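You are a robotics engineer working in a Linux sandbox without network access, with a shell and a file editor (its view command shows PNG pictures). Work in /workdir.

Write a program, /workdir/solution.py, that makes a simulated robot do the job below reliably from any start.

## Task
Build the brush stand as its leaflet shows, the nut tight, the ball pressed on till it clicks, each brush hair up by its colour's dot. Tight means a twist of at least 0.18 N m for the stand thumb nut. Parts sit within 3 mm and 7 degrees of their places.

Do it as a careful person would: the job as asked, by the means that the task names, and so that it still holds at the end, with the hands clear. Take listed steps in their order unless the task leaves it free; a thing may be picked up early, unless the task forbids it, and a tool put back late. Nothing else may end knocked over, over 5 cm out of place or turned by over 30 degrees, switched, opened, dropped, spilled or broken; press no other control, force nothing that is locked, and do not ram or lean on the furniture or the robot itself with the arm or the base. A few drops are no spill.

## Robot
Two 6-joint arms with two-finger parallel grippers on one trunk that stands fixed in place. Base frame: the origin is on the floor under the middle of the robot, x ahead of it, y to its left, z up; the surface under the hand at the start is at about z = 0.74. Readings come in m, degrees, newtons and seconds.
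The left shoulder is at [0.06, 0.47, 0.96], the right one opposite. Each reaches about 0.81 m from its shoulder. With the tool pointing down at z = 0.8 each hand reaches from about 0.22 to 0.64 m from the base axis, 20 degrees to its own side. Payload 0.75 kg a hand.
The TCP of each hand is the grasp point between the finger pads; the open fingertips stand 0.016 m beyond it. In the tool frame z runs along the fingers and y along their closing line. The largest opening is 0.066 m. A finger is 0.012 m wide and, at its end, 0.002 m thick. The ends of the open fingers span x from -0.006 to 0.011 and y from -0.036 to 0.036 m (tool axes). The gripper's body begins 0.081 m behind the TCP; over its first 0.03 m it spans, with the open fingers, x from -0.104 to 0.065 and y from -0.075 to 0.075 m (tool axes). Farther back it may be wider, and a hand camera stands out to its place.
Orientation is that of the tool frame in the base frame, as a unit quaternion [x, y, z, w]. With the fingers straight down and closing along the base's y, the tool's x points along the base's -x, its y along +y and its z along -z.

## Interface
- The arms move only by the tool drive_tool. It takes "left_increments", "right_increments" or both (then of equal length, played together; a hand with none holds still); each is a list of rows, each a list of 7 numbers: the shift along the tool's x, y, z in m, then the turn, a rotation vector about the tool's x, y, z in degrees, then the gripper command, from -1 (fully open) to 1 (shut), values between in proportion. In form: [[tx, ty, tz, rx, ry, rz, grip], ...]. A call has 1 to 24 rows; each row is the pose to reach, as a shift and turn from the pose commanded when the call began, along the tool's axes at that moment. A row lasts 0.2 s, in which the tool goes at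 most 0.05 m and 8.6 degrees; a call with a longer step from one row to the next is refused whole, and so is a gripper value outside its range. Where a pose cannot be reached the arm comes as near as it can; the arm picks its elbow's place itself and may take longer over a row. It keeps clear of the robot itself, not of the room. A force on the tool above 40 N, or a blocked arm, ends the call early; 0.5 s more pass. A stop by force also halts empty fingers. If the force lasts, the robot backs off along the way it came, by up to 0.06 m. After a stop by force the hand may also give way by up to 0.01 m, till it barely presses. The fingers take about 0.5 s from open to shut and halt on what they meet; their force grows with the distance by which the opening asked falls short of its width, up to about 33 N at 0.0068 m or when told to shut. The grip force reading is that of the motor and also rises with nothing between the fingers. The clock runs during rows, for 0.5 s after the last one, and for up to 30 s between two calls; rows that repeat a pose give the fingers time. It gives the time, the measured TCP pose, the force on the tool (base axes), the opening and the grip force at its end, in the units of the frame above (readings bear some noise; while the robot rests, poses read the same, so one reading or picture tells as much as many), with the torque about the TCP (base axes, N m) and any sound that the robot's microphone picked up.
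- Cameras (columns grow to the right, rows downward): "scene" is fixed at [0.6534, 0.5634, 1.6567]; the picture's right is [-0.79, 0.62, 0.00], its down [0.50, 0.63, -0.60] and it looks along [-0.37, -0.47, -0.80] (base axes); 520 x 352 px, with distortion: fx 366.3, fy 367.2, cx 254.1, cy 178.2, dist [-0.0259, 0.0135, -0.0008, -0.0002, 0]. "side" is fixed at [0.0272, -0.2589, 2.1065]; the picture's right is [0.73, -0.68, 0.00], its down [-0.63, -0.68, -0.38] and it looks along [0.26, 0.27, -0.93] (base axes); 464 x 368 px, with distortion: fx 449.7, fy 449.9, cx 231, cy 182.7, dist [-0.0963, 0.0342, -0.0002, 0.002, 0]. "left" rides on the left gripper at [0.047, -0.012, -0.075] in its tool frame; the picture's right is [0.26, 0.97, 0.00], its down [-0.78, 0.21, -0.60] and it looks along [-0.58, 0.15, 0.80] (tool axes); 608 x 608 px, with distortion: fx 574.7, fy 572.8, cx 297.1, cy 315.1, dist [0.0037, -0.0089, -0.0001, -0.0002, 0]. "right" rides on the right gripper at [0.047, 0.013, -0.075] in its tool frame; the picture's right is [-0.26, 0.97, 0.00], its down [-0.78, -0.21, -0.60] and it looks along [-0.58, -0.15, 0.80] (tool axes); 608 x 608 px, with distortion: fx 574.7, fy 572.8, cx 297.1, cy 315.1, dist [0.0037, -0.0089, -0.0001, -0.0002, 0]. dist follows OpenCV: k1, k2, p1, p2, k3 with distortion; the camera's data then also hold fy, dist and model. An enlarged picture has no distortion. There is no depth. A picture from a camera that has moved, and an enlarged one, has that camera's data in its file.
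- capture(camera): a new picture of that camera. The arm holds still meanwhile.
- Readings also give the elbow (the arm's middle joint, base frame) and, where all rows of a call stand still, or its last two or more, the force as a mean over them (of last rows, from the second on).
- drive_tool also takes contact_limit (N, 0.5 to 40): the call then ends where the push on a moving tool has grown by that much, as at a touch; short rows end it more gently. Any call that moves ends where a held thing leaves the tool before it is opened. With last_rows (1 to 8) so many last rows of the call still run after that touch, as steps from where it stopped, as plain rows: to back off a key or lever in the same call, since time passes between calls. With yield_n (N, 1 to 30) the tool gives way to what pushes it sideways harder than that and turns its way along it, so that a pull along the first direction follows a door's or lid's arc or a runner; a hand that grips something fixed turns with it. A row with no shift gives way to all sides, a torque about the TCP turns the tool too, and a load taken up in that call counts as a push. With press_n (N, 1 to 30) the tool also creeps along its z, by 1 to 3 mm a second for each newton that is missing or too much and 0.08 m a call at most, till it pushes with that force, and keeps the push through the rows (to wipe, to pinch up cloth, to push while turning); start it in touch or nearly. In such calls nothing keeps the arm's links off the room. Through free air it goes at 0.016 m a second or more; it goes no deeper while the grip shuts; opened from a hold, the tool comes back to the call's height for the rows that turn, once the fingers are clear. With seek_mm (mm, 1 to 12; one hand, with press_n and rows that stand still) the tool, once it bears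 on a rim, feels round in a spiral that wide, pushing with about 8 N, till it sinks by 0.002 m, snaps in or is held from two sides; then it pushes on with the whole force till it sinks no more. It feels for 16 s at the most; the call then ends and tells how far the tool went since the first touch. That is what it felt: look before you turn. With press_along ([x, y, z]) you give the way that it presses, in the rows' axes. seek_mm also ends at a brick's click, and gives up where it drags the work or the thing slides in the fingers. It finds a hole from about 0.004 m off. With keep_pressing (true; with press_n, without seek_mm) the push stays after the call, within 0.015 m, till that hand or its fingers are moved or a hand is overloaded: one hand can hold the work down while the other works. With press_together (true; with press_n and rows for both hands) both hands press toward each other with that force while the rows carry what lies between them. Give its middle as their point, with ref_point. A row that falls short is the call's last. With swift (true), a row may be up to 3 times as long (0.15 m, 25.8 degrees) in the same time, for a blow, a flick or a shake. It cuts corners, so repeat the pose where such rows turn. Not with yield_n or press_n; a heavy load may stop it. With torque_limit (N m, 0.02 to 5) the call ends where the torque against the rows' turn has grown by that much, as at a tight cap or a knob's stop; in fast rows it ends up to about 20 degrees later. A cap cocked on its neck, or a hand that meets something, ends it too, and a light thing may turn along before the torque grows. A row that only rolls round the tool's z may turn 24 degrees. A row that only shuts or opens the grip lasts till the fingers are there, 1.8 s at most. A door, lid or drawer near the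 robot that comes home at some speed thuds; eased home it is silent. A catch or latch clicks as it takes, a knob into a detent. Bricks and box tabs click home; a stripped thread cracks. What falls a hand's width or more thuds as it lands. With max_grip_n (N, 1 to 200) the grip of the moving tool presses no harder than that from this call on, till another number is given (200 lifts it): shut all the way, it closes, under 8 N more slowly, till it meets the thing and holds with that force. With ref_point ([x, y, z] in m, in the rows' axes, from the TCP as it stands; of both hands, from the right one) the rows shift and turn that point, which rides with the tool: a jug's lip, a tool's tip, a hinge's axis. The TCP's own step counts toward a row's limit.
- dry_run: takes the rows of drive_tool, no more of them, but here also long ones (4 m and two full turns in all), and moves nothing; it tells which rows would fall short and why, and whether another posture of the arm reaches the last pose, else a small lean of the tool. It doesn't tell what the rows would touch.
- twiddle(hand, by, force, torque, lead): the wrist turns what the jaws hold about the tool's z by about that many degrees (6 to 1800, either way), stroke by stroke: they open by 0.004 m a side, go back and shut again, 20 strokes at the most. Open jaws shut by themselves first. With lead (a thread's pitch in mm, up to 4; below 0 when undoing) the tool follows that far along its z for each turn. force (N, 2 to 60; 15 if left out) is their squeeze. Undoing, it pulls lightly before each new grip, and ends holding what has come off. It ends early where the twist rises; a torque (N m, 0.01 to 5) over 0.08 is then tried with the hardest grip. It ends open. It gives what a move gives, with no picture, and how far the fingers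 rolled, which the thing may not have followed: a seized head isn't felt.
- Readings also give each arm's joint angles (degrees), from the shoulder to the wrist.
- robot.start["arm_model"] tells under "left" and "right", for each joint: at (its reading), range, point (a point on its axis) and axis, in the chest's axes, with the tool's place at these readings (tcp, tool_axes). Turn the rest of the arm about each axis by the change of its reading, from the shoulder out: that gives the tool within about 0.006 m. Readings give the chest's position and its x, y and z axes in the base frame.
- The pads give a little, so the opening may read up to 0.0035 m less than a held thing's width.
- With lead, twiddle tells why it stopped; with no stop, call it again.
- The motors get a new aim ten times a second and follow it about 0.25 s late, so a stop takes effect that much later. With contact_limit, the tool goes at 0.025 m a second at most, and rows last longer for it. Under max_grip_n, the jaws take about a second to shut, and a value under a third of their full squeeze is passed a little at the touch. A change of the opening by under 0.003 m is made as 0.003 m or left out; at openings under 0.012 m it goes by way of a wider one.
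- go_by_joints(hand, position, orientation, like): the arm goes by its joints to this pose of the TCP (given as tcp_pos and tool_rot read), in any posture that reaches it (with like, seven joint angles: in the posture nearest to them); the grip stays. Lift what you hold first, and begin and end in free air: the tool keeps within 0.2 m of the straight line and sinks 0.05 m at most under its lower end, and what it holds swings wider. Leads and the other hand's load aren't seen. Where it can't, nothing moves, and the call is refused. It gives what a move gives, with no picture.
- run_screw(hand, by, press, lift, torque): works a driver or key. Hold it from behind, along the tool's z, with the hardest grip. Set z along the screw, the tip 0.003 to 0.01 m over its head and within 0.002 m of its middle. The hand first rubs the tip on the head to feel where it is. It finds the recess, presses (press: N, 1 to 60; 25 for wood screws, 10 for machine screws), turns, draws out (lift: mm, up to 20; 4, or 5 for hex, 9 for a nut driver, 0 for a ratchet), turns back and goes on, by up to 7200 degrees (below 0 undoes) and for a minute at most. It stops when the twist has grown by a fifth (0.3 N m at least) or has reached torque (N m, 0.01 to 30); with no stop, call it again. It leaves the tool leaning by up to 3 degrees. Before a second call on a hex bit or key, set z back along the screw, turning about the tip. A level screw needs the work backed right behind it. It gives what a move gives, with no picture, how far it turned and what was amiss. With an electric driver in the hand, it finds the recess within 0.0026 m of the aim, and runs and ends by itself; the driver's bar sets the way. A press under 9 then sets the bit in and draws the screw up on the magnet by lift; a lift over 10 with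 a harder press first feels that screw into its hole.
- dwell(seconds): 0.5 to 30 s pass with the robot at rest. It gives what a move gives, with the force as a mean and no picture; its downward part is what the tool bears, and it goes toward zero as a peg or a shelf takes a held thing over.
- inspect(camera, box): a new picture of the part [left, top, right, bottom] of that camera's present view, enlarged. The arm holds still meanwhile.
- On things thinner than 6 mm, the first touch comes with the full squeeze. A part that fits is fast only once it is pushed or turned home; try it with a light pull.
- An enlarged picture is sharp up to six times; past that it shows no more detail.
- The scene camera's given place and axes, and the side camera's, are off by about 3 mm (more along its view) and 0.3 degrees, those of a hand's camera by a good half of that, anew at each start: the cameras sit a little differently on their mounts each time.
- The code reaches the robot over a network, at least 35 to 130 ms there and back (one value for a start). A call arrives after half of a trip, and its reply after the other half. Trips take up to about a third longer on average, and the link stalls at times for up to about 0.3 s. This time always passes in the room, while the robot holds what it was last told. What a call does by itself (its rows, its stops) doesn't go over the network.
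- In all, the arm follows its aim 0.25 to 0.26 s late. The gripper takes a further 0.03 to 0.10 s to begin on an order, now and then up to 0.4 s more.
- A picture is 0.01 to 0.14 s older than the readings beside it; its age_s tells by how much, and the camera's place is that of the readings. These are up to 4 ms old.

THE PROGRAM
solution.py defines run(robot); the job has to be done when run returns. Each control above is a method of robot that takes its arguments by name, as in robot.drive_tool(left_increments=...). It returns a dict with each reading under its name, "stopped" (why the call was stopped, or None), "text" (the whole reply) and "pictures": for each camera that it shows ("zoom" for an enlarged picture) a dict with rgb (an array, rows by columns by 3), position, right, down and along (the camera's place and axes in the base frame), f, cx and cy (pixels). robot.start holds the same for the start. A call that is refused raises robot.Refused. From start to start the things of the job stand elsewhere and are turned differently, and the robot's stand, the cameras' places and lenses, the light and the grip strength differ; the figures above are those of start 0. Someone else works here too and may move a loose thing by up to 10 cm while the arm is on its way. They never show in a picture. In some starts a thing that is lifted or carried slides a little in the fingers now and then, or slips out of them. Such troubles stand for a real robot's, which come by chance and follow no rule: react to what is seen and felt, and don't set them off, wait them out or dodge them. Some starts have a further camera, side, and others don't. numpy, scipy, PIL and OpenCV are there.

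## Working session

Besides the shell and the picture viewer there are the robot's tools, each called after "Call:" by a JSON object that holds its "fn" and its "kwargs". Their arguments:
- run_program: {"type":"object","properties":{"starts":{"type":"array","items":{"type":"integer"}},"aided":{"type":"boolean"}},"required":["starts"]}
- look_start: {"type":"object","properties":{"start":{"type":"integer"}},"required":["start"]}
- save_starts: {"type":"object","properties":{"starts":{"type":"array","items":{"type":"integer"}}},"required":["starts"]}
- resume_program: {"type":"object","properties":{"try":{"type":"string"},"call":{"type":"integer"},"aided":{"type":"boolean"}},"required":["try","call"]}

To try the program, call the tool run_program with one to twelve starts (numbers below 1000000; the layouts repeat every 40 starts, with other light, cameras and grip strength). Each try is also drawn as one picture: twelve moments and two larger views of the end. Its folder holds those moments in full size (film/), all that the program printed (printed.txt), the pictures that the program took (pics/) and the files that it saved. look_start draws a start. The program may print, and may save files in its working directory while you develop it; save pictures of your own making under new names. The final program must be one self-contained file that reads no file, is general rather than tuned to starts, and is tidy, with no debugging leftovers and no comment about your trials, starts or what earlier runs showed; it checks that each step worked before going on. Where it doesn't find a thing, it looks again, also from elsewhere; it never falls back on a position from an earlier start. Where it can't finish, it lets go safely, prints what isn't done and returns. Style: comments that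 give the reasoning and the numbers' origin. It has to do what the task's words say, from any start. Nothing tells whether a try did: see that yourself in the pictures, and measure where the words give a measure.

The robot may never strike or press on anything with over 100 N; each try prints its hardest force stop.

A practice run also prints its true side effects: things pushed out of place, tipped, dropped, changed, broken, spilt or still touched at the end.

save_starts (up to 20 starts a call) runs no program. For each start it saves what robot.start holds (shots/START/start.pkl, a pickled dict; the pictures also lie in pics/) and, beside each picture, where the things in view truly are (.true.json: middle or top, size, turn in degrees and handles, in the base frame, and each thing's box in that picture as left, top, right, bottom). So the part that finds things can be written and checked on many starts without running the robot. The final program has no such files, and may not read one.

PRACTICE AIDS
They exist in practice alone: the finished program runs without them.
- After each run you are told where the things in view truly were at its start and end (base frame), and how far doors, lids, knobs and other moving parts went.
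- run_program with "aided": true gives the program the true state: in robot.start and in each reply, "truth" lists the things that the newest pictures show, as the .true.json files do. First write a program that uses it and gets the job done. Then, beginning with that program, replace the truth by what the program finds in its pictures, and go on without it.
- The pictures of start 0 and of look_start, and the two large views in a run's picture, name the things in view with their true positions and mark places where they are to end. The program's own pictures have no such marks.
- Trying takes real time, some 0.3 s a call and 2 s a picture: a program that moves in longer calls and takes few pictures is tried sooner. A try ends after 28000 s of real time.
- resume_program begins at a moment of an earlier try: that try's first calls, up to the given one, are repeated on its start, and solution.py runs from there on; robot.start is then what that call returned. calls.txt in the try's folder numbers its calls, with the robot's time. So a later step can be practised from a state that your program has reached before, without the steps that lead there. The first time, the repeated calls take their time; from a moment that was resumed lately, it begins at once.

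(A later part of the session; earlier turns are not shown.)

```bash
cd /workdir && for n in "brush stand foot" "drip dish" "socket disc" "guide disc" "long sleeve" "short sleeve" "washer" "nut"; do echo "## $n"; grep "$n" summ.txt | nl -v0 | sed 's/  */ /g'; done | cut -c1-120 > s2.txt; grep -A40 "## brush stand" s2.txt; grep -A40 "## long" s2.txt;  grep -A40 "## short" s2.txt; cut -d[ -f1 summ.txt | grep -v == | sort | uniq -c
```

```text
## brush stand foot
 0	 brush stand foot [0.472, 0.039, 0.825] [0.152, 0.152, 0.146] -89.0 0 [0.752, 0.898]
 1	 brush stand foot [0.467, -0.047, 0.825] [0.152, 0.152, 0.146] -90.0 0 [0.752, 0.898]
 2	 brush stand foot [0.471, 0.104, 0.825] [0.152, 0.152, 0.146] -90.0 0 [0.752, 0.898]
 3	 brush stand foot [0.465, 0.01, 0.825] [0.152, 0.152, 0.146] -90.0 0 [0.752, 0.898]
 4	 brush stand foot [0.465, -0.04, 0.825] [0.152, 0.152, 0.146] -90.0 0 [0.752, 0.898]
 5	 brush stand foot [0.516, 0.065, 0.825] [0.152, 0.152, 0.146] -89.0 0 [0.752, 0.898]
 6	 brush stand foot [0.522, 0.105, 0.825] [0.152, 0.152, 0.146] -92.0 0 [0.752, 0.898]
 7	 brush stand foot [0.518, -0.007, 0.825] [0.152, 0.152, 0.146] -90.0 0 [0.752, 0.898]
 8	 brush stand foot [0.46, 0.153, 0.825] [0.152, 0.152, 0.146] -91.0 0 [0.752, 0.898]
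 9	 brush stand foot [0.466, 0.047, 0.825] [0.152, 0.152, 0.146] -91.0 0 [0.752, 0.898]
 10	 brush stand foot [0.515, 0.004, 0.825] [0.152, 0.152, 0.146] -90.0 0 [0.752, 0.898]
 11	 brush stand foot [0.47, 0.0, 0.825] [0.152, 0.152, 0.146] -88.0 0 [0.752, 0.898]
 12	 brush stand foot [0.465, 0.06, 0.825] [0.152, 0.152, 0.146] -90.0 0 [0.752, 0.898]
 13	 brush stand foot [0.513, 0.041, 0.825] [0.152, 0.152, 0.146] -90.0 0 [0.752, 0.898]
 14	 brush stand foot [0.565, 0.054, 0.825] [0.152, 0.152, 0.146] -89.0 0 [0.752, 0.898]
 15	 brush stand foot [0.505, 0.102, 0.825] [0.152, 0.152, 0.146] -90.0 0 [0.752, 0.898]
 16	 brush stand foot [0.468, 0.097, 0.825] [0.152, 0.152, 0.146] -91.0 0 [0.752, 0.898]
 17	 brush stand foot [0.465, -0.04, 0.825] [0.152, 0.152, 0.146] -90.0 0 [0.752, 0.898]
 18	 brush stand foot [0.465, 0.11, 0.825] [0.152, 0.152, 0.146] -90.0 0 [0.752, 0.898]
 19	 brush stand foot [0.465, 0.01, 0.825] [0.152, 0.152, 0.146] -90.0 0 [0.752, 0.898]
 20	 brush stand foot [0.505, 0.061, 0.825] [0.152, 0.152, 0.146] -90.0 0 [0.752, 0.898]
 21	 brush stand foot [0.418, 0.145, 0.825] [0.152, 0.152, 0.146] -90.0 0 [0.752, 0.898]
 22	 brush stand foot [0.459, 0.012, 0.825] [0.152, 0.152, 0.146] -91.0 0 [0.752, 0.898]
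 23	 brush stand foot [0.55, 0.039, 0.825] [0.152, 0.152, 0.146] -88.0 0 [0.752, 0.898]
 24	 brush stand foot [0.465, 0.06, 0.825] [0.152, 0.152, 0.146] -90.0 0 [0.752, 0.898]
 25	 brush stand foot [0.565, 0.06, 0.825] [0.152, 0.152, 0.146] -90.0 0 [0.752, 0.898]
 26	 brush stand foot [0.517, -0.023, 0.825] [0.152, 0.152, 0.146] -92.0 0 [0.752, 0.898]
 27	 brush stand foot [0.41, 0.104, 0.825] [0.152, 0.152, 0.146] -89.0 0 [0.752, 0.898]
 28	 brush stand foot [0.519, 0.149, 0.825] [0.152, 0.152, 0.146] -91.0 0 [0.752, 0.898]
 29	 brush stand foot [0.472, 0.113, 0.825] [0.152, 0.152, 0.146] -89.0 0 [0.752, 0.898]
 30	 brush stand foot [0.461, 0.108, 0.825] [0.152, 0.152, 0.146] -92.0 0 [0.752, 0.898]
 31	 brush stand foot [0.511, 0.144, 0.825] [0.152, 0.152, 0.146] -91.0 0 [0.752, 0.898]
 32	 brush stand foot [0.515, 0.11, 0.825] [0.152, 0.152, 0.146] -90.0 0 [0.752, 0.898]
 33	 brush stand foot [0.465, 0.01, 0.825] [0.152, 0.152, 0.146] -90.0 0 [0.752, 0.898]
 34	 brush stand foot [0.523, 0.156, 0.825] [0.152, 0.152, 0.146] -91.0 0 [0.752, 0.898]
 35	 brush stand foot [0.476, -0.073, 0.825] [0.152, 0.152, 0.146] -91.0 0 [0.752, 0.898]
 36	 brush stand foot [0.472, 0.03, 0.825] [0.152, 0.152, 0.146] -89.0 0 [0.752, 0.898]
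 37	 brush stand foot [0.467, 0.027, 0.825] [0.152, 0.152, 0.146] -90.0 0 [0.752, 0.898]
 38	 brush stand foot [0.476, 0.103, 0.825] [0.152, 0.152, 0.146] -90.0 0 [0.752, 0.898]
 39	 brush stand foot [0.465, 0.06, 0.825] [0.152, 0.152, 0.146] -90.0 0 [0.752, 0.898]
## long sleeve
 0	 long sleeve [0.587, 0.251, 0.769] [0.023, 0.023, 0.034] -87.0 0 [0.752, 0.786]
 1	 long sleeve [0.593, 0.123, 0.769] [0.023, 0.023, 0.034] -153.0 0 [0.752, 0.786]
 2	 long sleeve [0.246, 0.091, 0.751] [0.023, 0.023, 0.034] 88.0 90 [0.738, 0.765]
 3	 long sleeve [0.621, 0.242, 0.751] [0.023, 0.023, 0.034] 89.0 90 [0.735, 0.767]
 4	 long sleeve [0.576, -0.055, 0.769] [0.023, 0.023, 0.034] -59.0 0 [0.752, 0.786]
 5	 long sleeve [0.636, 0.217, 0.769] [0.023, 0.023, 0.034] 34.0 0 [0.752, 0.786]
 6	 long sleeve [0.641, 0.266, 0.769] [0.023, 0.023, 0.034] -103.0 0 [0.752, 0.786]
 7	 long sleeve [0.674, -0.115, 0.752] [0.023, 0.023, 0.034] 93.0 90 [0.74, 0.763]
 8	 long sleeve [0.573, 0.042, 0.769] [0.023, 0.023, 0.034] -82.0 0 [0.752, 0.786]
 9	 long sleeve [0.494, 0.264, 0.769] [0.023, 0.023, 0.034] 125.0 0 [0.752, 0.786]
 10	 long sleeve [0.663, 0.083, 0.751] [0.023, 0.023, 0.034] -87.0 90 [0.735, 0.767]
 11	 long sleeve [0.371, -0.068, 0.769] [0.023, 0.023, 0.034] 0.0 0 [0.752, 0.786]
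 12	 long sleeve [0.591, 0.029, 0.769] [0.023, 0.023, 0.034] -91.0 0 [0.752, 0.786]
 13	 long sleeve [0.366, 0.122, 0.769] [0.023, 0.023, 0.034] -12.0 0 [0.752, 0.786]
 14	 long sleeve [0.639, 0.161, 0.769] [0.023, 0.023, 0.034] -134.0 0 [0.752, 0.786]
 15	 long sleeve [0.568, 0.281, 0.769] [0.023, 0.023, 0.034] -116.0 0 [0.752, 0.786]
 16	 long sleeve [0.282, 0.033, 0.769] [0.023, 0.023, 0.034] -53.0 0 [0.752, 0.786]
 17	 long sleeve [0.522, 0.281, 0.769] [0.023, 0.023, 0.034] -111.0 0 [0.752, 0.786]
 18	 long sleeve [0.584, 0.157, 0.769] [0.023, 0.023, 0.034] -61.0 0 [0.752, 0.786]
 19	 long sleeve [0.617, 0.026, 0.751] [0.023, 0.023, 0.034] -88.0 90 [0.735, 0.767]
 20	 long sleeve [0.61, 0.127, 0.769] [0.023, 0.023, 0.034] 38.0 0 [0.752, 0.786]
 21	 long sleeve [0.199, 0.376, 0.751] [0.023, 0.023, 0.034] -93.0 90 [0.738, 0.765]
 22	 long sleeve [0.563, -0.158, 0.769] [0.023, 0.023, 0.034] -68.0 0 [0.752, 0.786]
 23	 long sleeve [0.607, 0.231, 0.769] [0.023, 0.023, 0.034] -100.0 0 [0.752, 0.786]
 24	 long sleeve [0.448, 0.388, 0.769] [0.023, 0.023, 0.034] -123.0 0 [0.752, 0.786]
 25	 long sleeve [0.582, -0.06, 0.769] [0.023, 0.023, 0.034] 31.0 0 [0.752, 0.786]
 26	 long sleeve [0.57, 0.08, 0.769] [0.023, 0.023, 0.034] 84.0 0 [0.752, 0.786]
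 27	 long sleeve [0.555, 0.055, 0.757] [0.023, 0.023, 0.034] -54.0 0 [0.74, 0.774]
 28	 long sleeve [0.289, 0.387, 0.751] [0.023, 0.023, 0.034] -92.0 90 [0.738, 0.765]
 29	 long sleeve [0.409, 0.459, 0.769] [0.023, 0.023, 0.034] -129.0 0 [0.752, 0.786]
 30	 long sleeve [0.607, 0.165, 0.757] [0.023, 0.023, 0.034] -88.0 0 [0.74, 0.774]
 31	 long sleeve [0.673, 0.068, 0.751] [0.023, 0.023, 0.034] 86.0 90 [0.735, 0.767]
 32	 long sleeve [0.3, 0.391, 0.751] [0.023, 0.023, 0.034] -91.0 90 [0.735, 0.767]
 33	 long sleeve [0.328, -0.115, 0.769] [0.023, 0.023, 0.034] -101.0 0 [0.752, 0.786]
 34	 long sleeve [0.543, 0.34, 0.769] [0.023, 0.023, 0.034] -127.0 0 [0.752, 0.786]
 35	 long sleeve [0.262, 0.225, 0.751] [0.023, 0.023, 0.034] 89.0 90 [0.738, 0.765]
 36	 long sleeve [0.513, 0.144, 0.769] [0.023, 0.023, 0.034] 105.0 0 [0.752, 0.786]
 37	 long sleeve [0.286, 0.111, 0.769] [0.023, 0.023, 0.034] 93.0 0 [0.752, 0.786]
 38	 long sleeve [0.244, 0.069, 0.751] [0.023, 0.023, 0.034] 97.0 90 [0.738, 0.765]
 39	 long sleeve [0.586, -0.022, 0.769] [0.023, 0.023, 0.034] -96.0 0 [0.752, 0.786]
## short sleeve
 0	 short sleeve [0.62, 0.163, 0.752] [0.023, 0.023, 0.014] 92.0 90 [0.735, 0.768]
 1	 short sleeve [0.427, -0.163, 0.759] [0.023, 0.023, 0.014] -91.0 0 [0.752, 0.766]
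 2	 short sleeve [0.494, 0.26, 0.759] [0.023, 0.023, 0.014] 7.0 0 [0.752, 0.766]
 3	 short sleeve [0.466, 0.244, 0.759] [0.023, 0.023, 0.014] -91.0 0 [0.752, 0.766]
 4	 short sleeve [0.258, 0.078, 0.751] [0.023, 0.023, 0.014] 87.0 90 [0.735, 0.767]
 5	 short sleeve [0.623, -0.146, 0.759] [0.023, 0.023, 0.014] 137.0 0 [0.752, 0.766]
 6	 short sleeve [0.52, 0.432, 0.759] [0.023, 0.023, 0.014] 14.0 0 [0.752, 0.766]
 7	 short sleeve [0.608, -0.179, 0.759] [0.023, 0.023, 0.014] 154.0 0 [0.752, 0.766]
 8	 short sleeve [0.589, 0.123, 0.759] [0.023, 0.023, 0.014] 11.0 0 [0.752, 0.766]
 9	 short sleeve [0.27, 0.231, 0.751] [0.023, 0.023, 0.014] -91.0 90 [0.735, 0.767]
 10	 short sleeve [0.549, 0.324, 0.759] [0.023, 0.023, 0.014] -60.0 0 [0.752, 0.766]
 11	 short sleeve [0.607, 0.167, 0.751] [0.023, 0.023, 0.014] -88.0 90 [0.738, 0.765]
 12	 short sleeve [0.608, -0.01, 0.747] [0.023, 0.023, 0.014] -21.0 0 [0.74, 0.754]
 13	 short sleeve [0.457, 0.299, 0.759] [0.023, 0.023, 0.014] 91.0 0 [0.752, 0.766]
 14	 short sleeve [0.531, -0.058, 0.759] [0.023, 0.023, 0.014] 27.0 0 [0.752, 0.766]
 15	 short sleeve [0.656, 0.182, 0.751] [0.023, 0.023, 0.014] -87.0 90 [0.735, 0.767]
 16	 short sleeve [0.472, 0.375, 0.759] [0.023, 0.023, 0.014] -7.0 0 [0.752, 0.766]
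 17	 short sleeve [0.467, 0.307, 0.759] [0.023, 0.023, 0.014] -138.0 0 [0.752, 0.766]
 18	 short sleeve [0.456, -0.004, 0.759] [0.023, 0.023, 0.014] -86.0 0 [0.752, 0.766]
 19	 short sleeve [0.254, 0.129, 0.751] [0.023, 0.023, 0.014] -91.0 90 [0.738, 0.765]
 20	 short sleeve [0.559, 0.181, 0.759] [0.023, 0.023, 0.014] 139.0 0 [0.752, 0.766]
 21	 short sleeve [0.499, -0.054, 0.759] [0.023, 0.023, 0.014] 41.0 0 [0.752, 0.766]
 22	 short sleeve [0.607, 0.16, 0.747] [0.023, 0.023, 0.014] 7.0 0 [0.74, 0.754]
 23	 short sleeve [0.585, -0.071, 0.759] [0.023, 0.023, 0.014] -82.0 0 [0.752, 0.766]
 24	 short sleeve [0.607, 0.276, 0.747] [0.023, 0.023, 0.014] 151.0 0 [0.74, 0.754]
 25	 short sleeve [0.556, 0.396, 0.759] [0.023, 0.023, 0.014] -153.0 0 [0.752, 0.766]
 26	 short sleeve [0.623, -0.102, 0.759] [0.023, 0.023, 0.014] 170.0 0 [0.752, 0.766]
 27	 short sleeve [0.499, -0.047, 0.759] [0.023, 0.023, 0.014] 148.0 0 [0.752, 0.766]
 28	 short sleeve [0.598, -0.033, 0.759] [0.023, 0.023, 0.014] 129.0 0 [0.752, 0.766]
 29	 short sleeve [0.49, -0.014, 0.759] [0.023, 0.023, 0.014] -77.0 0 [0.752, 0.766]
 30	 short sleeve [0.265, 0.308, 0.747] [0.023, 0.023, 0.014] -122.0 0 [0.74, 0.754]
 31	 short sleeve [0.313, 0.25, 0.752] [0.023, 0.023, 0.014] -31.0 35 [0.738, 0.767]
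 32	 short sleeve [0.659, 0.191, 0.747] [0.023, 0.023, 0.014] -77.0 0 [0.74, 0.754]
 33	 short sleeve [0.571, -0.063, 0.759] [0.023, 0.023, 0.014] -166.0 0 [0.752, 0.766]
 34	 short sleeve [0.554, 0.028, 0.759] [0.023, 0.023, 0.014] 173.0 0 [0.752, 0.766]
 35	 short sleeve [0.528, 0.249, 0.759] [0.023, 0.023, 0.014] -63.0 0 [0.752, 0.766]
 36	 short sleeve [0.509, -0.153, 0.759] [0.023, 0.023, 0.014] -97.0 0 [0.752, 0.766]
 37	 short sleeve [0.548, 0.318, 0.759] [0.023, 0.023, 0.014] -175.0 0 [0.752, 0.766]
 38	 short sleeve [0.58, 0.172, 0.759] [0.023, 0.023, 0.014] -119.0 0 [0.752, 0.766]
 39	 short sleeve [0.564, -0.076, 0.759] [0.023, 0.023, 0.014] -179.0 0 [0.752, 0.766]
     40     black-handled brush 
     40     blue-handled brush 
     40     brush stand foot 
     40     drip dish 
     40     fibre washer 
     40     green-handled brush 
     40     guide disc 
     40     long sleeve 
     40     orange-handled brush 
     40     purple-handled brush 
     40     red-handled brush 
     40     short sleeve 
     40     socket disc 
     40     stand thumb nut 
     40     white-handled brush 
     40     yellow-handled brush 
```

```bash
cd /workdir && python3 -c "
from PIL import Image
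for k in range(2):
    W=Image.new('RGB',(520*3,352*4))
    for i in range(12):
        W.paste(Image.open(f'shots/{i+12*k}/pics/000_scene.png'),(520*(i%3),352*(i//3)))
    W.save(f'/tmp/m{k}.png')
"
```

```text
(no output)
```

View /tmp/m0.png

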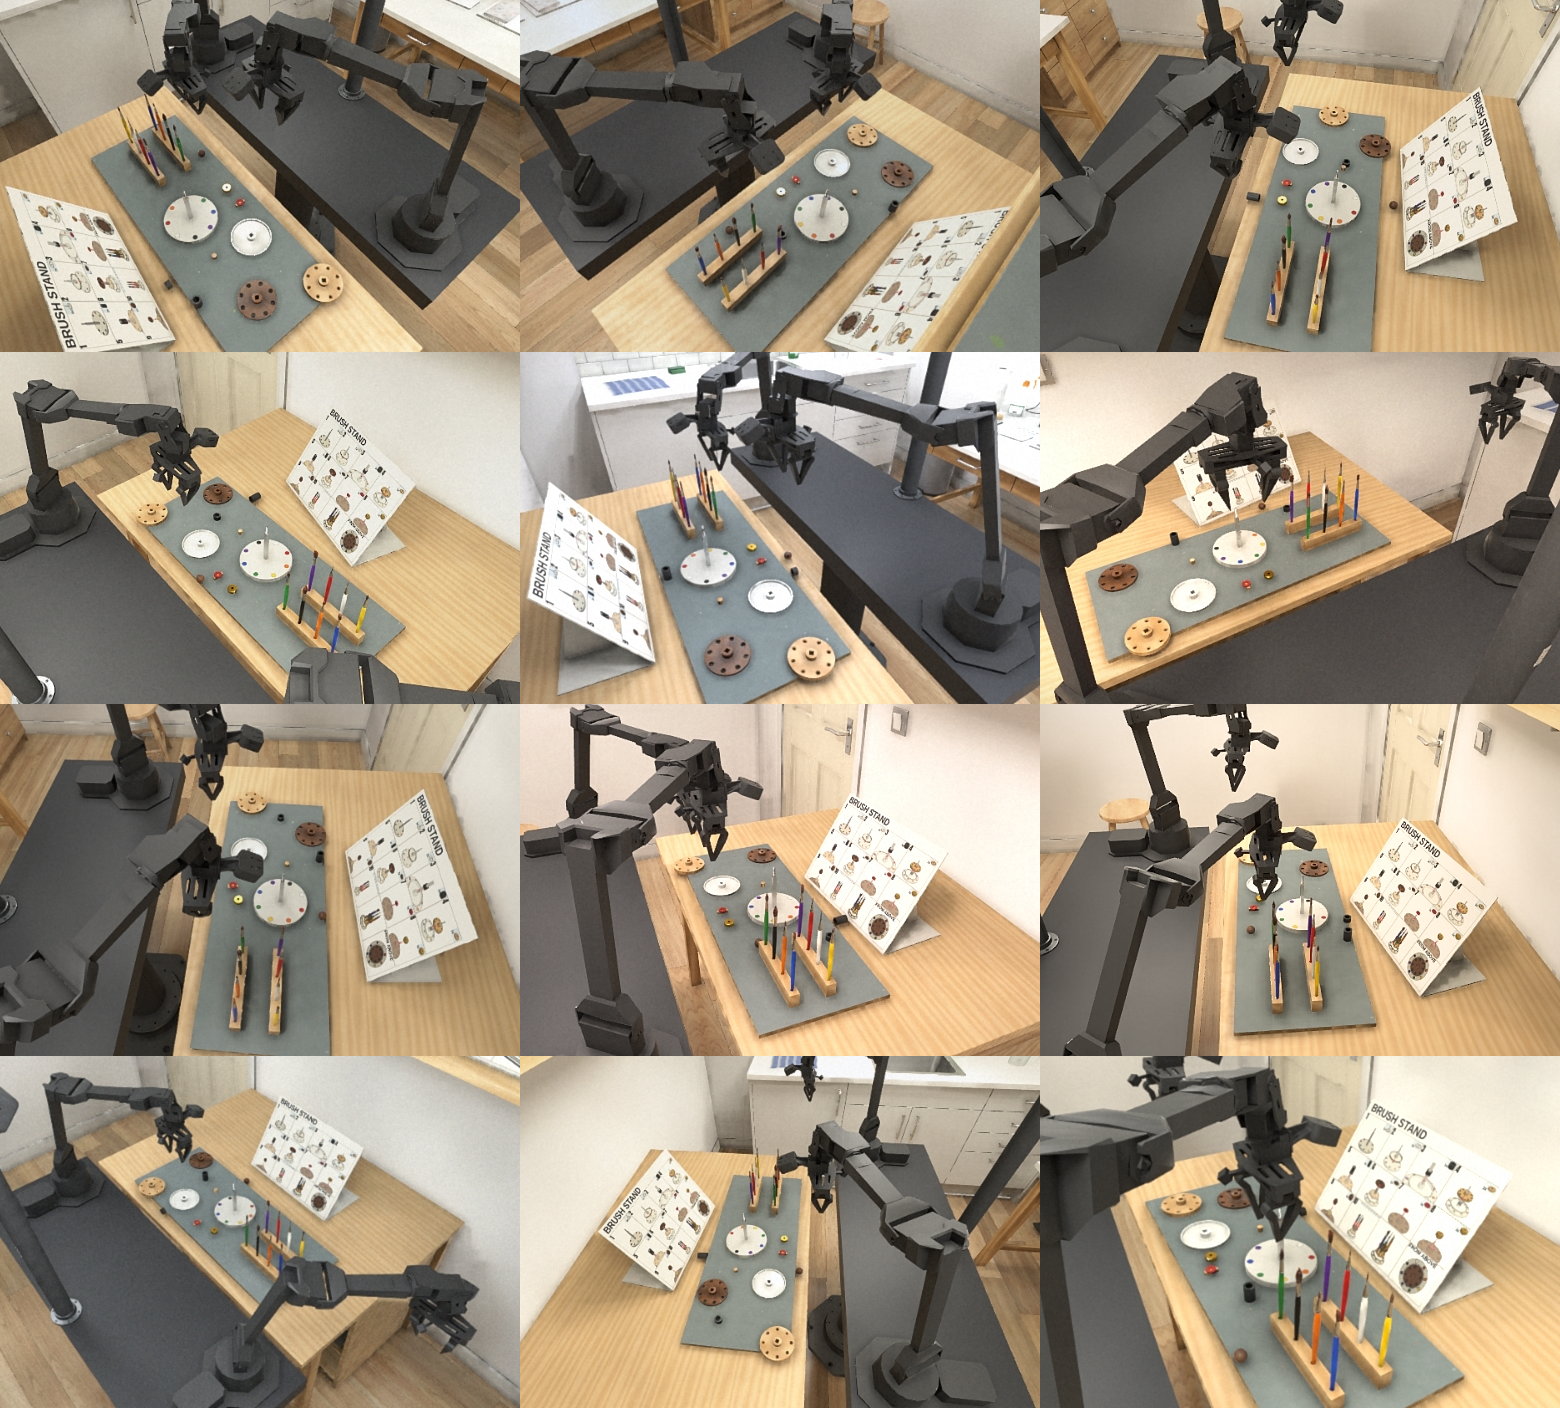

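```bash
cd /workdir && cat > solution.py <<'E'
import numpy as np, time
def run(robot):
    t=time.time()
    for box in [(300,40,490,260),(330,40,420,130),(400,70,490,160),(310,100,400,190),(380,130,470,220),(340,170,440,260)]:
        r=robot.inspect(camera='scene',box=list(box))
        print(time.time()-t, r['text'], {k:(v if k!='rgb' else v.shape) for k,v in r['pictures']['zoom'].items()})
    r=robot.capture(camera='left')
    print(time.time()-t,r['text'], list(r), list(r['pictures']))
    r=robot.drive_tool(left_increments=[[0,0,-0.01,0,0,0,-1]])
    print(time.time()-t,r['text'], list(r), list(r['pictures']))
    print(r.get('truth'))
    print([a for a in dir(robot) if not a.startswith('_')])
E
```

```text
(no output)
```

Call:
{"fn": "run_program", "kwargs": {"starts": [11], "aided": true}}

```text
start 11: the program ran to its end; ended at 1 s after 8 calls; force stops 0; side effects: none; picture: runs/003_start11/film.png
truly, at the start (base frame, m): brush stand foot middle [0.47, 0.0, 0.825], turned -88.0 degrees; drip dish middle [0.359, 0.172, 0.76], turned -88.0 degrees; short sleeve middle [0.607, 0.167, 0.751], turned -88.0 degrees; socket disc middle [0.346, 0.324, 0.763], turned 88.0 degrees; long sleeve middle [0.371, -0.068, 0.769], turned 0.0 degrees; guide disc middle [0.483, 0.296, 0.761], turned -101.0 degrees; fibre washer middle [0.329, 0.04, 0.761], turned -88.0 degrees; red-handled brush middle [0.48, -0.229, 0.847], turned -88.0 degrees; orange-handled brush middle [0.392, -0.288, 0.847], turned -88.0 degrees; yellow-handled brush middle [0.482, -0.339, 0.847], turned -88.0 degrees; green-handled brush middle [0.388, -0.176, 0.847], turned -88.0 degrees; blue-handled brush middle [0.394, -0.339, 0.847], turned -88.0 degrees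; purple-handled brush middle [0.478, -0.172, 0.847], turned -88.0 degrees; black-handled brush middle [0.39, -0.231, 0.847], turned -88.0 degrees; white-handled brush middle [0.48, -0.282, 0.847], turned -88.0 degrees; stand thumb nut middle [0.342, 0.081, 0.759], turned 86.0 degrees
truly, at the end (base frame, m): brush stand foot middle [0.47, 0.0, 0.825], turned -88.0 degrees; drip dish middle [0.359, 0.172, 0.76], turned -88.0 degrees; short sleeve middle [0.607, 0.167, 0.751], turned -88.0 degrees; socket disc middle [0.346, 0.324, 0.763], turned 88.0 degrees; long sleeve middle [0.371, -0.068, 0.769], turned 0.0 degrees; guide disc middle [0.483, 0.296, 0.761], turned -101.0 degrees; fibre washer middle [0.329, 0.04, 0.761], turned -88.0 degrees; red-handled brush middle [0.48, -0.229, 0.847], turned -88.0 degrees; orange-handled brush middle [0.392, -0.288, 0.847], turned -88.0 degrees; yellow-handled brush middle [0.482, -0.339, 0.847], turned -88.0 degrees; green-handled brush middle [0.388, -0.176, 0.847], turned -88.0 degrees; blue-handled brush middle [0.394, -0.339, 0.847], turned -88.0 degrees; purple-handled brush middle [0.478, -0.172, 0.847], turned -88.0 degrees; black-handled brush middle [0.39, -0.231, 0.847], turned -88.0 degrees; white-handled brush middle [0.48, -0.282, 0.847], turned -88.0 degrees; stand thumb nut middle [0.342, 0.081, 0.759], turned 86.0 degrees
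w', "left joints allow a turn about the tool's z of", 'chest position', 'chest axes', 'truth', 'pictures'] []
[{'name': 'brush stand foot', 'centre': [0.47, 0.0, 0.825], 'size': [0.152, 0.152, 0.146], 'yaw': -88.0, 'tilt': 0, 'foot_top_z': [0.752, 0.898]}, {'name': 'drip dish', 'centre': [0.359, 0.172, 0.76], 'size': [0.111, 0.111, 0.016], 'yaw': -88.0, 'tilt': 0, 'foot_top_z': [0.752, 0.768]}, {'name': 'short sleeve', 'centre': [0.607, 0.167, 0.751], 'size': [0.023, 0.023, 0.014], 'yaw': -88.0, 'tilt': 90, 'foot_top_z': [0.738, 0.765]}, {'name': 'socket disc', 'centre': [0.346, 0.324, 0.763], 'size': [0.098, 0.098, 0.023], 'yaw': 88.0, 'tilt': 0, 'foot_top_z': [0.752, 0.775]}, {'name': 'long sleeve', 'centre': [0.371, -0.068, 0.769], 'size': [0.023, 0.023, 0.034], 'yaw': 0.0, 'tilt': 0, 'foot_top_z': [0.752, 0.786]}, {'name': 'guide disc', 'centre': [0.483, 0.296, 0.761], 'size': [0.098, 0.098, 0.018], 'yaw': -101.0, 'tilt': 0, 'foot_top_z': [0.752, 0.77]}, {'name': 'fibre washer', 'centre': [0.329, 0.04, 0.761], 'size': [0.022, 0.022, 0.003], 'yaw': -88.0, 'tilt': 0, 'foot_top_z': [0.76, 0.763]}, {'name': 'red-handled brush', 'centre': [0.48, -0.229, 0.847], 'size': [0.01, 0.01, 0.19], 'yaw': -88.0, 'tilt': 178, 'foot_top_z': [0.752, 0.942]}, {'name': 'orange-handled brush', 'centre': [0.392, -0.288, 0.847], 'size': [0.01, 0.01, 0.19], 'yaw': -88.0, 'tilt': 178, 'foot_top_z': [0.752, 0.942]}, {'name': 'yellow-handled brush', 'centre': [0.482, -0.339, 0.847], 'size': [0.01, 0.01, 0.19], 'yaw': -88.0, 'tilt': 180, 'foot_top_z': [0.752, 0.942]}, {'name': 'green-handled brush', 'centre': [0.388, -0.176, 0.847], 'size': [0.01, 0.01, 0.19], 'yaw': -88.0, 'tilt': 178, 'foot_top_z': [0.752, 0.942]}, {'name': 'blue-handled brush', 'centre': [0.394, -0.339, 0.847], 'size': [0.01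, 0.01, 0.19], 'yaw': -88.0, 'tilt': 178, 'foot_top_z': [0.752, 0.942]}, {'name': 'purple-handled brush', 'centre': [0.478, -0.172, 0.847], 'size': [0.013, 0.01, 0.19], 'yaw': -88.0, 'tilt': 178, 'foot_top_z': [0.752, 0.942]}, {'name': 'black-handled brush', 'centre': [0.39, -0.231, 0.847], 'size': [0.011, 0.011, 0.19], 'yaw': -88.0, 'tilt': 178, 'foot_top_z': [0.752, 0.942]}, {'name': 'white-handled brush', 'centre': [0.48, -0.282, 0.847], 'size': [0.01, 0.01, 0.19], 'yaw': -88.0, 'tilt': 180, 'foot_top_z': [0.752, 0.942]}, {'name': 'stand thumb nut', 'centre': [0.342, 0.081, 0.759], 'size': [0.026, 0.026, 0.014], 'yaw': 86.0, 'tilt': 0, 'foot_top_z': [0.752, 0.766]}]
['Refused', 'start']
```

```bash
cd /workdir/runs/003_start11 && ls -R . && cut -c1-900 printed.txt | head -80; cat calls.txt; grep -A40 "## nut" ../../s2.txt | cut -c1-60 | paste - <(grep -A40 "## washer" ../../s2.txt | cut -c17-120)
```

```text
.:
calls.txt
film
film.png
pics
printed.txt
solution.py

./film:
00_0s.png
01_0s.png
02_0s.png
03_0s.png
04_0s.png
05_0s.png
06_1s.png
07_1s.png
08_1s.png
09_1s.png
10_1s.png
11_1s.png

./pics:
000_left.json
000_left.png
000_right.json
000_right.png
000_scene.json
000_scene.png
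000_side.json
000_side.png
001_zoom.json
001_zoom.png
002_zoom.json
002_zoom.png
003_zoom.json
003_zoom.png
004_zoom.json
004_zoom.png
005_zoom.json
005_zoom.png
006_zoom.json
006_zoom.png
007_left.json
007_left.png
0.4263434410095215 1.60 times; it has an f, cx and cy of its own {'position': array([ 0.145 , -0.7065,  1.375 ]), 'right': array([ 0.893 , -0.4501,  0.    ]), 'down': array([-0.2599, -0.5155, -0.8165]), 'along': array([ 0.3675,  0.7291, -0.5773]), 'f': 747.7, 'cx': 87.0, 'cy': 221.5, 'age_s': 0.068, 'rgb': (353, 520, 3)}
0.7626912593841553 3.91 times; it has an f, cx and cy of its own {'position': array([ 0.145 , -0.7065,  1.375 ]), 'right': array([ 0.893 , -0.4501,  0.    ]), 'down': array([-0.2599, -0.5155, -0.8165]), 'along': array([ 0.3675,  0.7291, -0.5773]), 'f': 1829.7, 'cx': -214.3, 'cy': 541.0, 'age_s': 0.091, 'rgb': (353, 520, 3)}
1.07147216796875 3.91 times; it has an f, cx and cy of its own {'position': array([ 0.145 , -0.7065,  1.375 ]), 'right': array([ 0.893 , -0.4501,  0.    ]), 'down': array([-0.2599, -0.5155, -0.8165]), 'along': array([ 0.3675,  0.7291, -0.5773]), 'f': 1828.0, 'cx': -489.5, 'cy': 423.8, 'age_s': 0.081, 'rgb': (353, 520, 3)}
1.4042236804962158 3.92 times; it has an f, cx and cy of its own {'position': array([ 0.145 , -0.7065,  1.375 ]), 'right': array([ 0.893 , -0.4501,  0.    ]), 'down': array([-0.2599, -0.5155, -0.8165]), 'along': array([ 0.3675,  0.7291, -0.5773]), 'f': 1834.8, 'cx': -136.6, 'cy': 306.4, 'age_s': 0.062, 'rgb': (353, 520, 3)}
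1.7138590812683105 3.91 times; it has an f, cx and cy of its own {'position': array([ 0.145 , -0.7065,  1.375 ]), 'right': array([ 0.893 , -0.4501,  0.    ]), 'down': array([-0.2599, -0.5155, -0.8165]), 'along': array([ 0.3675,  0.7291, -0.5773]), 'f': 1831.5, 'cx': -411.6, 'cy': 188.7, 'age_s': 0.075, 'rgb': (353, 520, 3)}
2.0156197547912598 3.91 times; it has an f, cx and cy of its own {'position': array([ 0.145 , -0.7065,  1.375 ]), 'right': array([ 0.893 , -0.4501,  0.    ]), 'down': array([-0.2599, -0.5155, -0.8165]), 'along': array([ 0.3675,  0.7291, -0.5773]), 'f': 1831.5, 'cx': -273.8, 'cy': 32.0, 'age_s': 0.065, 'rgb': (353, 520, 3)}
2.6585795879364014 taken ['stopped', 'text', 'taken', 'truth', 'pictures'] ['left']
3.0776777267456055 time_s: 1.4
left_tcp_pos: [0.3142, 0.1613, 1.0509]
left_tool_rot: [0.002, 1.0, 0.008, -0.006]
left_wrist_force: [-3.9, 5.0, -6.1]
left_moment: [-0.2, -0.17, 0.0]
left_grip_width: 0.0661
left_finger_force: 0.0
left_joint angles: [50.5, 8.6, 0.0, 80.9, 0.0, 91.7, 50.3]
left_elbow: [0.1261, 0.39, 1.248]
right_tcp_pos: [0.3725, -0.1858, 1.0001]
right_tool_rot: [-0.002, 1.0, -0.004, -0.007]
right_wrist_force: [0.3, 0.9, -0.2]
right_moment: [0.02, 0.1, -0.04]
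right_grip_width: 0.0661
right_finger_force: 0.1
right_joint angles: [42.2, 13.6, 0.0, 83.6, 0.2, 83.8, 41.9]
right_elbow: [0.1551, -0.3842, 1.2382]
left joints allow a turn about the tool's z of: [220.0, -120.0]
chest position: [-0.0, -0.0002, 0.9599]
chest axes: [[1.0, 0.0, 0.0], [0.0, 1.0, 0.0], [0.0, 0.0, 1.0]] ['stopped', 'text', 'time_s', 'left_tcp_pos', 'left_tool_rot', 'left_wrist_force', 'left_moment', 'left_grip_width', 'left_finger_force', 'left_joint angles', 'left_elbow', 'right_tcp_pos', 'right_tool_rot', 'right_wrist_force', 'right_moment', 'right_grip_width', 'right_finger_force', 'right_joint angles', 'right_elbow', "left joints allow a turn about the tool's z of", 'chest position', 'chest axes', 'truth', 'pictures'] []
[{'name': 'brush stand foot', 'centre': [0.47, 0.0, 0.825], 'size': [0.152, 0.152, 0.146], 'yaw': -88.0, 'tilt': 0, 'foot_top_z': [0.752, 0.898]}, {'name': 'drip dish', 'centre': [0.359, 0.172, 0.76], 'size': [0.111, 0.111, 0.016], 'yaw': -88.0, 'tilt': 0, 'foot_top_z': [0.752, 0.768]}, {'name': 'short sleeve', 'centre': [0.607, 0.167, 0.751], 'size': [0.023, 0.023, 0.014], 'yaw': -88.0, 'tilt': 90, 'foot_top_z': [0.738, 0.765]}, {'name': 'socket disc', 'centre': [0.346, 0.324, 0.763], 'size': [0.098, 0.098, 0.023], 'yaw': 88.0, 'tilt': 0, 'foot_top_z': [0.752, 0.775]}, {'name': 'long sleeve', 'centre': [0.371, -0.068, 0.769], 'size': [0.023, 0.023, 0.034], 'yaw': 0.0, 'tilt': 0, 'foot_top_z': [0.752, 0.786]}, {'name': 'guide disc', 'centre': [0.483, 0.296, 0.761], 'size': [0.098, 0.098, 0.018], 'yaw': -101.0, 'tilt': 0, 'foot_top_z': [0.752, 0.77]}, {'name': 'fibre washer', 'centre': [0
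['Refused', 'start']
1 0.1 s inspect
2 0.2 s inspect
3 0.3 s inspect
4 0.3 s inspect
5 0.4 s inspect
6 0.5 s inspect
7 0.6 s capture
8 1.4 s drive_tool
## nut	
 0	 stand thumb nut [0.332, 0.017, 0.759] [0.026, 0.026, 0.0	 [0.331, 0.082, 0.761] [0.022, 0.022, 0.003] -89.0 0 [0.76, 0.763]
 1	 stand thumb nut [0.327, -0.067, 0.759] [0.026, 0.026, 0.	 [0.327, -0.002, 0.761] [0.022, 0.022, 0.003] -90.0 0 [0.76, 0.763]
 2	 stand thumb nut [0.331, 0.085, 0.759] [0.026, 0.026, 0.0	 [0.332, 0.15, 0.761] [0.022, 0.022, 0.003] -90.0 0 [0.76, 0.763]
 3	 stand thumb nut [0.325, -0.01, 0.759] [0.026, 0.026, 0.0	 [0.325, 0.055, 0.761] [0.022, 0.022, 0.003] -90.0 0 [0.76, 0.763]
 4	 stand thumb nut [0.325, -0.06, 0.759] [0.026, 0.026, 0.0	 [0.325, 0.005, 0.761] [0.022, 0.022, 0.003] -90.0 0 [0.76, 0.763]
 5	 stand thumb nut [0.376, 0.043, 0.759] [0.026, 0.026, 0.0	 [0.375, 0.108, 0.761] [0.022, 0.022, 0.003] -89.0 0 [0.76, 0.763]
 6	 stand thumb nut [0.403, 0.105, 0.759] [0.026, 0.026, 0.0	 [0.383, 0.155, 0.761] [0.022, 0.022, 0.003] -92.0 0 [0.76, 0.763]
 7	 stand thumb nut [0.378, -0.026, 0.759] [0.026, 0.026, 0.	 [0.378, 0.039, 0.761] [0.022, 0.022, 0.003] -90.0 0 [0.76, 0.763]
 8	 stand thumb nut [0.342, 0.246, 0.759] [0.026, 0.026, 0.0	 [0.321, 0.201, 0.761] [0.022, 0.022, 0.003] -91.0 0 [0.76, 0.763]
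 9	 stand thumb nut [0.349, 0.021, 0.759] [0.026, 0.026, 0.0	 [0.326, 0.093, 0.761] [0.022, 0.022, 0.003] -91.0 0 [0.76, 0.763]
 10	 stand thumb nut [0.375, -0.016, 0.759] [0.026, 0.026, 0	r [0.375, 0.049, 0.761] [0.022, 0.022, 0.003] -90.0 0 [0.76, 0.763]
 11	 stand thumb nut [0.342, 0.081, 0.759] [0.026, 0.026, 0.	r [0.329, 0.04, 0.761] [0.022, 0.022, 0.003] -88.0 0 [0.76, 0.763]
 12	 stand thumb nut [0.325, 0.04, 0.759] [0.026, 0.026, 0.0	r [0.325, 0.105, 0.761] [0.022, 0.022, 0.003] -90.0 0 [0.76, 0.763]
 13	 stand thumb nut [0.381, 0.029, 0.759] [0.026, 0.026, 0.	r [0.373, 0.085, 0.761] [0.022, 0.022, 0.003] -90.0 0 [0.76, 0.763]
 14	 stand thumb nut [0.425, 0.032, 0.759] [0.026, 0.026, 0.	r [0.424, 0.097, 0.761] [0.022, 0.022, 0.003] -89.0 0 [0.76, 0.763]
 15	 stand thumb nut [0.381, 0.064, 0.759] [0.026, 0.026, 0.	r [0.364, 0.146, 0.761] [0.022, 0.022, 0.003] -90.0 0 [0.76, 0.763]
 16	 stand thumb nut [0.328, 0.08, 0.759] [0.026, 0.026, 0.0	r [0.329, 0.145, 0.761] [0.022, 0.022, 0.003] -91.0 0 [0.76, 0.763]
 17	 stand thumb nut [0.334, -0.05, 0.759] [0.026, 0.026, 0.	r [0.325, 0.005, 0.761] [0.022, 0.022, 0.003] -90.0 0 [0.76, 0.763]
 18	 stand thumb nut [0.325, 0.09, 0.759] [0.026, 0.026, 0.0	r [0.325, 0.155, 0.761] [0.022, 0.022, 0.003] -90.0 0 [0.76, 0.763]
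 19	 stand thumb nut [0.345, -0.043, 0.759] [0.026, 0.026, 0	r [0.325, 0.055, 0.761] [0.022, 0.022, 0.003] -90.0 0 [0.76, 0.763]
 20	 stand thumb nut [0.38, 0.008, 0.759] [0.026, 0.026, 0.0	r [0.365, 0.106, 0.761] [0.022, 0.022, 0.003] -90.0 0 [0.76, 0.763]
 21	 stand thumb nut [0.296, 0.142, 0.759] [0.026, 0.026, 0.	r [0.278, 0.189, 0.761] [0.022, 0.022, 0.003] -90.0 0 [0.76, 0.763]
 22	 stand thumb nut [0.347, -0.031, 0.759] [0.026, 0.026, 0	r [0.321, 0.061, 0.761] [0.022, 0.022, 0.003] -91.0 0 [0.76, 0.763]
 23	 stand thumb nut [0.438, 0.007, 0.759] [0.026, 0.026, 0.	r [0.408, 0.079, 0.761] [0.022, 0.022, 0.003] -88.0 0 [0.76, 0.763]
 24	 stand thumb nut [0.325, 0.04, 0.759] [0.026, 0.026, 0.0	r [0.325, 0.105, 0.761] [0.022, 0.022, 0.003] -90.0 0 [0.76, 0.763]
 25	 stand thumb nut [0.425, 0.04, 0.759] [0.026, 0.026, 0.0	r [0.425, 0.105, 0.761] [0.022, 0.022, 0.003] -90.0 0 [0.76, 0.763]
 26	 stand thumb nut [0.395, -0.025, 0.759] [0.026, 0.026, 0	r [0.378, 0.026, 0.761] [0.022, 0.022, 0.003] -92.0 0 [0.76, 0.763]
 27	 stand thumb nut [0.29, 0.082, 0.759] [0.026, 0.026, 0.0	r [0.27, 0.147, 0.761] [0.022, 0.022, 0.003] -89.0 0 [0.76, 0.763]
 28	 stand thumb nut [0.378, 0.132, 0.759] [0.026, 0.026, 0.	r [0.38, 0.197, 0.761] [0.022, 0.022, 0.003] -91.0 0 [0.76, 0.763]
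 29	 stand thumb nut [0.347, 0.07, 0.759] [0.026, 0.026, 0.0	r [0.332, 0.156, 0.761] [0.022, 0.022, 0.003] -89.0 0 [0.76, 0.763]
 30	 stand thumb nut [0.336, 0.069, 0.759] [0.026, 0.026, 0.	r [0.323, 0.157, 0.761] [0.022, 0.022, 0.003] -92.0 0 [0.76, 0.763]
 31	 stand thumb nut [0.39, 0.11, 0.759] [0.026, 0.026, 0.01	r [0.373, 0.193, 0.761] [0.022, 0.022, 0.003] -91.0 0 [0.76, 0.763]
 32	 stand thumb nut [0.375, 0.105, 0.759] [0.026, 0.026, 0.	r [0.375, 0.155, 0.761] [0.022, 0.022, 0.003] -90.0 0 [0.76, 0.763]
 33	 stand thumb nut [0.325, -0.01, 0.759] [0.026, 0.026, 0.	r [0.325, 0.055, 0.761] [0.022, 0.022, 0.003] -90.0 0 [0.76, 0.763]
 34	 stand thumb nut [0.383, 0.139, 0.759] [0.026, 0.026, 0.	r [0.384, 0.204, 0.761] [0.022, 0.022, 0.003] -91.0 0 [0.76, 0.763]
 35	 stand thumb nut [0.356, -0.085, 0.759] [0.026, 0.026, 0	r [0.336, -0.026, 0.761] [0.022, 0.022, 0.003] -91.0 0 [0.76, 0.763]
 36	 stand thumb nut [0.333, 0.006, 0.759] [0.026, 0.026, 0.	r [0.331, 0.071, 0.761] [0.022, 0.022, 0.003] -89.0 0 [0.76, 0.763]
 37	 stand thumb nut [0.327, 0.007, 0.759] [0.026, 0.026, 0.	r [0.327, 0.072, 0.761] [0.022, 0.022, 0.003] -90.0 0 [0.76, 0.763]
 38	 stand thumb nut [0.361, 0.191, 0.759] [0.026, 0.026, 0.	r [0.335, 0.148, 0.761] [0.022, 0.022, 0.003] -90.0 0 [0.76, 0.763]
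 39	 stand thumb nut [0.325, 0.04, 0.759] [0.026, 0.026, 0.0	r [0.325, 0.105, 0.761] [0.022, 0.022, 0.003] -90.0 0 [0.76, 0.763]
```

```bash
cd /workdir && cat > mont.py <<'E'
import sys
from PIL import Image, ImageDraw
# usage: mont.py out cols scale files...
out,cols,scale=sys.argv[1],int(sys.argv[2]),float(sys.argv[3])
fs=sys.argv[4:]
ims=[Image.open(f).convert('RGB') for f in fs]
ims=[i.resize((int(i.width*scale),int(i.height*scale)),Image.LANCZOS) for i in ims]
w=max(i.width for i in ims);h=max(i.height for i in ims)
W=Image.new('RGB',(w*cols,h*((len(ims)+cols-1)//cols)))
d=ImageDraw.Draw(W)
for k,i in enumerate(ims):
    W.paste(i,(w*(k%cols),h*(k//cols)))
    d.text((w*(k%cols)+2,h*(k//cols)+2),'/'.join(fs[k].split('/')[-3:])[-34:],fill=(255,255,0))
W.save(out)
E
python3 mont.py /tmp/m.png 3 1 runs/003_start11/pics/00[1-6]_zoom.png
```

```text
(no output)
```

View /tmp/m.png

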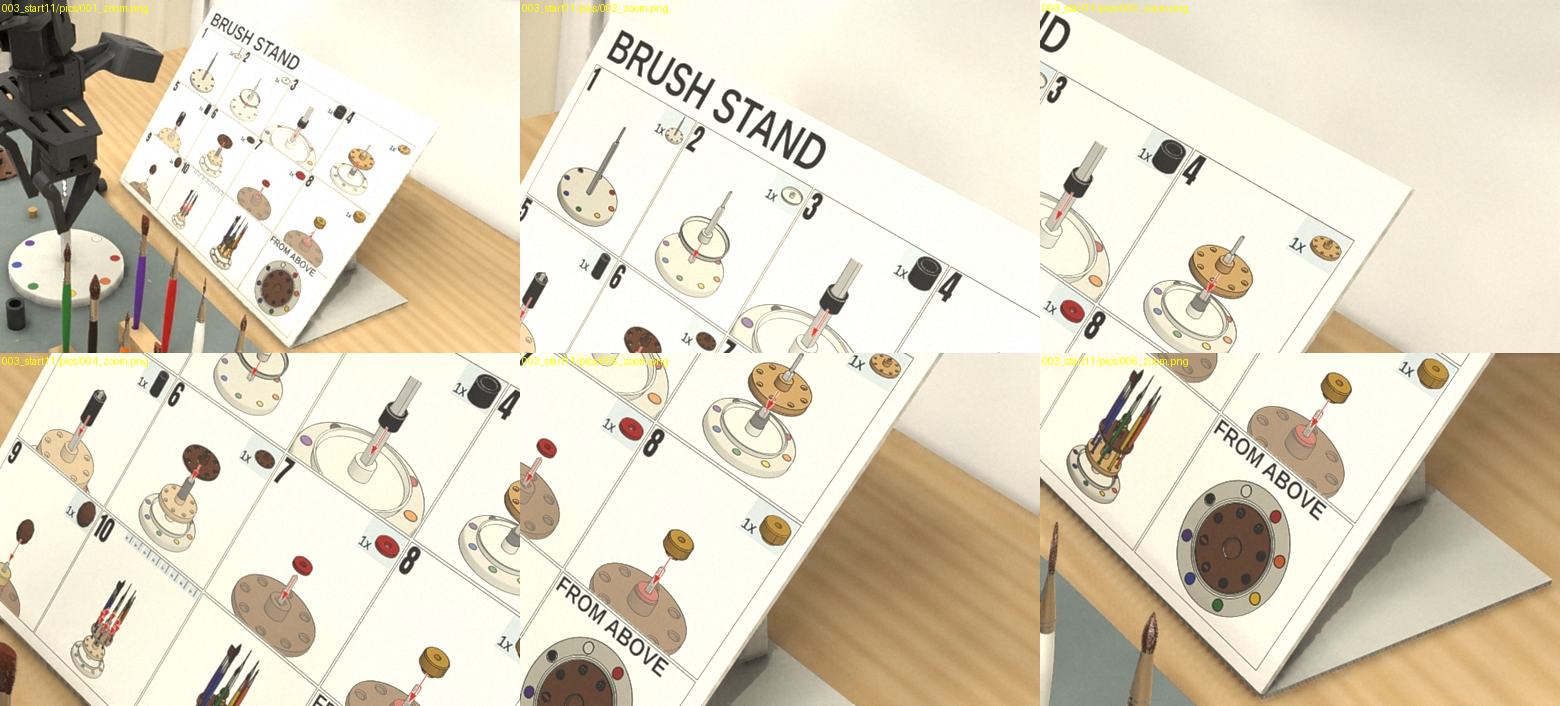

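```bash
mkdir -p /workdir/dev && cd /workdir && cat > dev/x_base.py <<'E'
import numpy as np, time, pickle, cv2
from scipy.spatial.transform import Rotation as Rot
class Log:
    def __init__(s, robot):
        s.r=robot; s.log=[]; s.start=robot.start; s.Refused=robot.Refused
        s.log.append(('start',{},s.strip(robot.start)))
    def strip(s,r):
        r=dict(r); r['pictures']={c:{k:v for k,v in p.items() if k!='rgb'} for c,p in r.get('pictures',{}).items()}
        return r
    def __getattr__(s,n):
        def f(**k):
            t=time.time(); r=getattr(s.r,n)(**k); rr=s.strip(r); rr['real']=time.time()-t; s.log.append((n,k,rr)); return r
        return f
    def note(s,**k): s.log.append(('note',k,{}))
    def save(s): pickle.dump(s.log,open('log.pkl','wb'))
def down(yaw=0,pitch=0,roll=0):
    # pitch>0: fingers point outward (away from camera side)
    return Rot.from_euler('z',yaw,degrees=True).as_matrix()@Rot.from_euler('y',-pitch,degrees=True).as_matrix()@Rot.from_euler('x',roll,degrees=True).as_matrix()@np.diag([-1.,1,-1])
class Arm:
    def __init__(s,robot,side):
        s.robot=robot; s.side=side; s.take(robot.start); s.cp=s.p.copy(); s.cR=s.R.copy(); s.grip=-1
    def take(s,r):
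        s.last=r; s.p=np.array(r[s.side+'_tcp_pos']); s.R=Rot.from_quat(r[s.side+'_tool_rot']).as_matrix(); s.q=np.array(r[s.side+'_joint angles']); s.F=np.array(r[s.side+'_wrist_force']); s.w=r[s.side+'_grip_width']
    def move(s,p=None,R=None,grip=None,step=0.035,hold=1,**kw):
        p=s.cp if p is None else np.array(p,float); R=s.cR if R is None else R
        if grip is not None: s.grip=grip
        while True:
            d=s.cR.T@(p-s.cp); rv=Rot.from_matrix(s.cR.T@R).as_rotvec(degrees=True)
            n=max(1,int(np.ceil(max(np.linalg.norm(d)/step,np.linalg.norm(rv)/8))))
            m=min(n,24-hold)
            rows=[[*(d*k/n),*(rv*k/n),s.grip] for k in range(1,m+1)]
            if m==n: rows+=[rows[-1]]*hold
            r=s.robot.drive_tool(**{s.side+'_increments':[[float(x) for x in r] for r in rows]},**kw)
            s.take(r)
            s.cp=s.cp+s.cR@d*m/n; s.cR=s.cR@Rot.from_rotvec(rv*m/n,degrees=True).as_matrix()
            s.robot.note(side=s.side,cp=s.cp.copy(),cR=s.cR.copy())
            if r['stopped']: print('STOP',r['stopped'])
            if m==n or r['stopped']: return r
def proj(pic,P):
    d=np.array(P)-pic['position']; z=d@pic['along']
    return np.array([pic['cx']+pic['f']*(d@pic['right'])/z, pic['cy']+pic.get('fy',pic['f'])*(d@pic['down'])/z])
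def zoom(robot,cam,uv,half):
    u=int(np.clip(uv[0],half,608-half)); v=int(np.clip(uv[1],half,608-half))
    return robot.inspect(camera=cam,box=[u-half,v-half,u+half,v+half])['pictures']['zoom']
def run(robot):
    robot=Log(robot)
    try: main(robot)
    finally: robot.save()
E
cat > dev/x1.py <<'E'
def main(robot):
    T={t['name']:np.array(t['centre']) for t in robot.start['truth']}
    L=Arm(robot,'left'); R=Arm(robot,'right')
    R.move([0.3,-0.35,1.08],down(0))
    for n,h,half in [('drip dish',0.06,200),('socket disc',0.06,200),('guide disc',0.06,200),('long sleeve',0.06,80),('short sleeve',0.07,80),('fibre washer',0.05,90),('stand thumb nut',0.05,90),('brush stand foot',0.13,200)]:
        L.move([L.cp[0],L.cp[1],0.96]); L.move([*T[n][:2],0.96],down(0)); L.move(T[n]+[0,0,h],down(0))
        p=robot.capture(camera='left')['pictures']['left']
        print(n,L.p-L.cp,Rot.from_matrix(L.R@L.cR.T).as_rotvec(degrees=True),L.F,L.q)
        zoom(robot,'left',proj(p,T[n]),90)
    # side views
    L.move([0.30,0.04,0.98],down(0,30))
    for P,tg in [([0.36,0.04,0.90],[0.472,0.039,0.87]),([0.36,0.04,0.83],[0.472,0.039,0.78]),([0.27,0.10,0.83],None),([0.27,0.19,0.83],None)]:
        L.move(P,down(-30,35))
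        p=robot.capture(camera='left')['pictures']['left']
        print(L.p-L.cp,Rot.from_matrix(L.R@L.cR.T).as_rotvec(degrees=True),L.F,L.q)
        if tg: zoom(robot,'left',proj(p,tg),140)
    L.move([0.3,0.3,1.0],down(0))
    for g in (-0.5,0,0.4,0.7,1):
        L.move(grip=g); print(g,L.w); robot.capture(camera='left')
E
cat > mk.sh <<'E'
#!/bin/bash
cd /workdir; cat "$@" > solution.py; python3 -m py_compile solution.py
E
chmod +x mk.sh; ./mk.sh dev/x_base.py dev/x1.py
```

```text
(no output)
```

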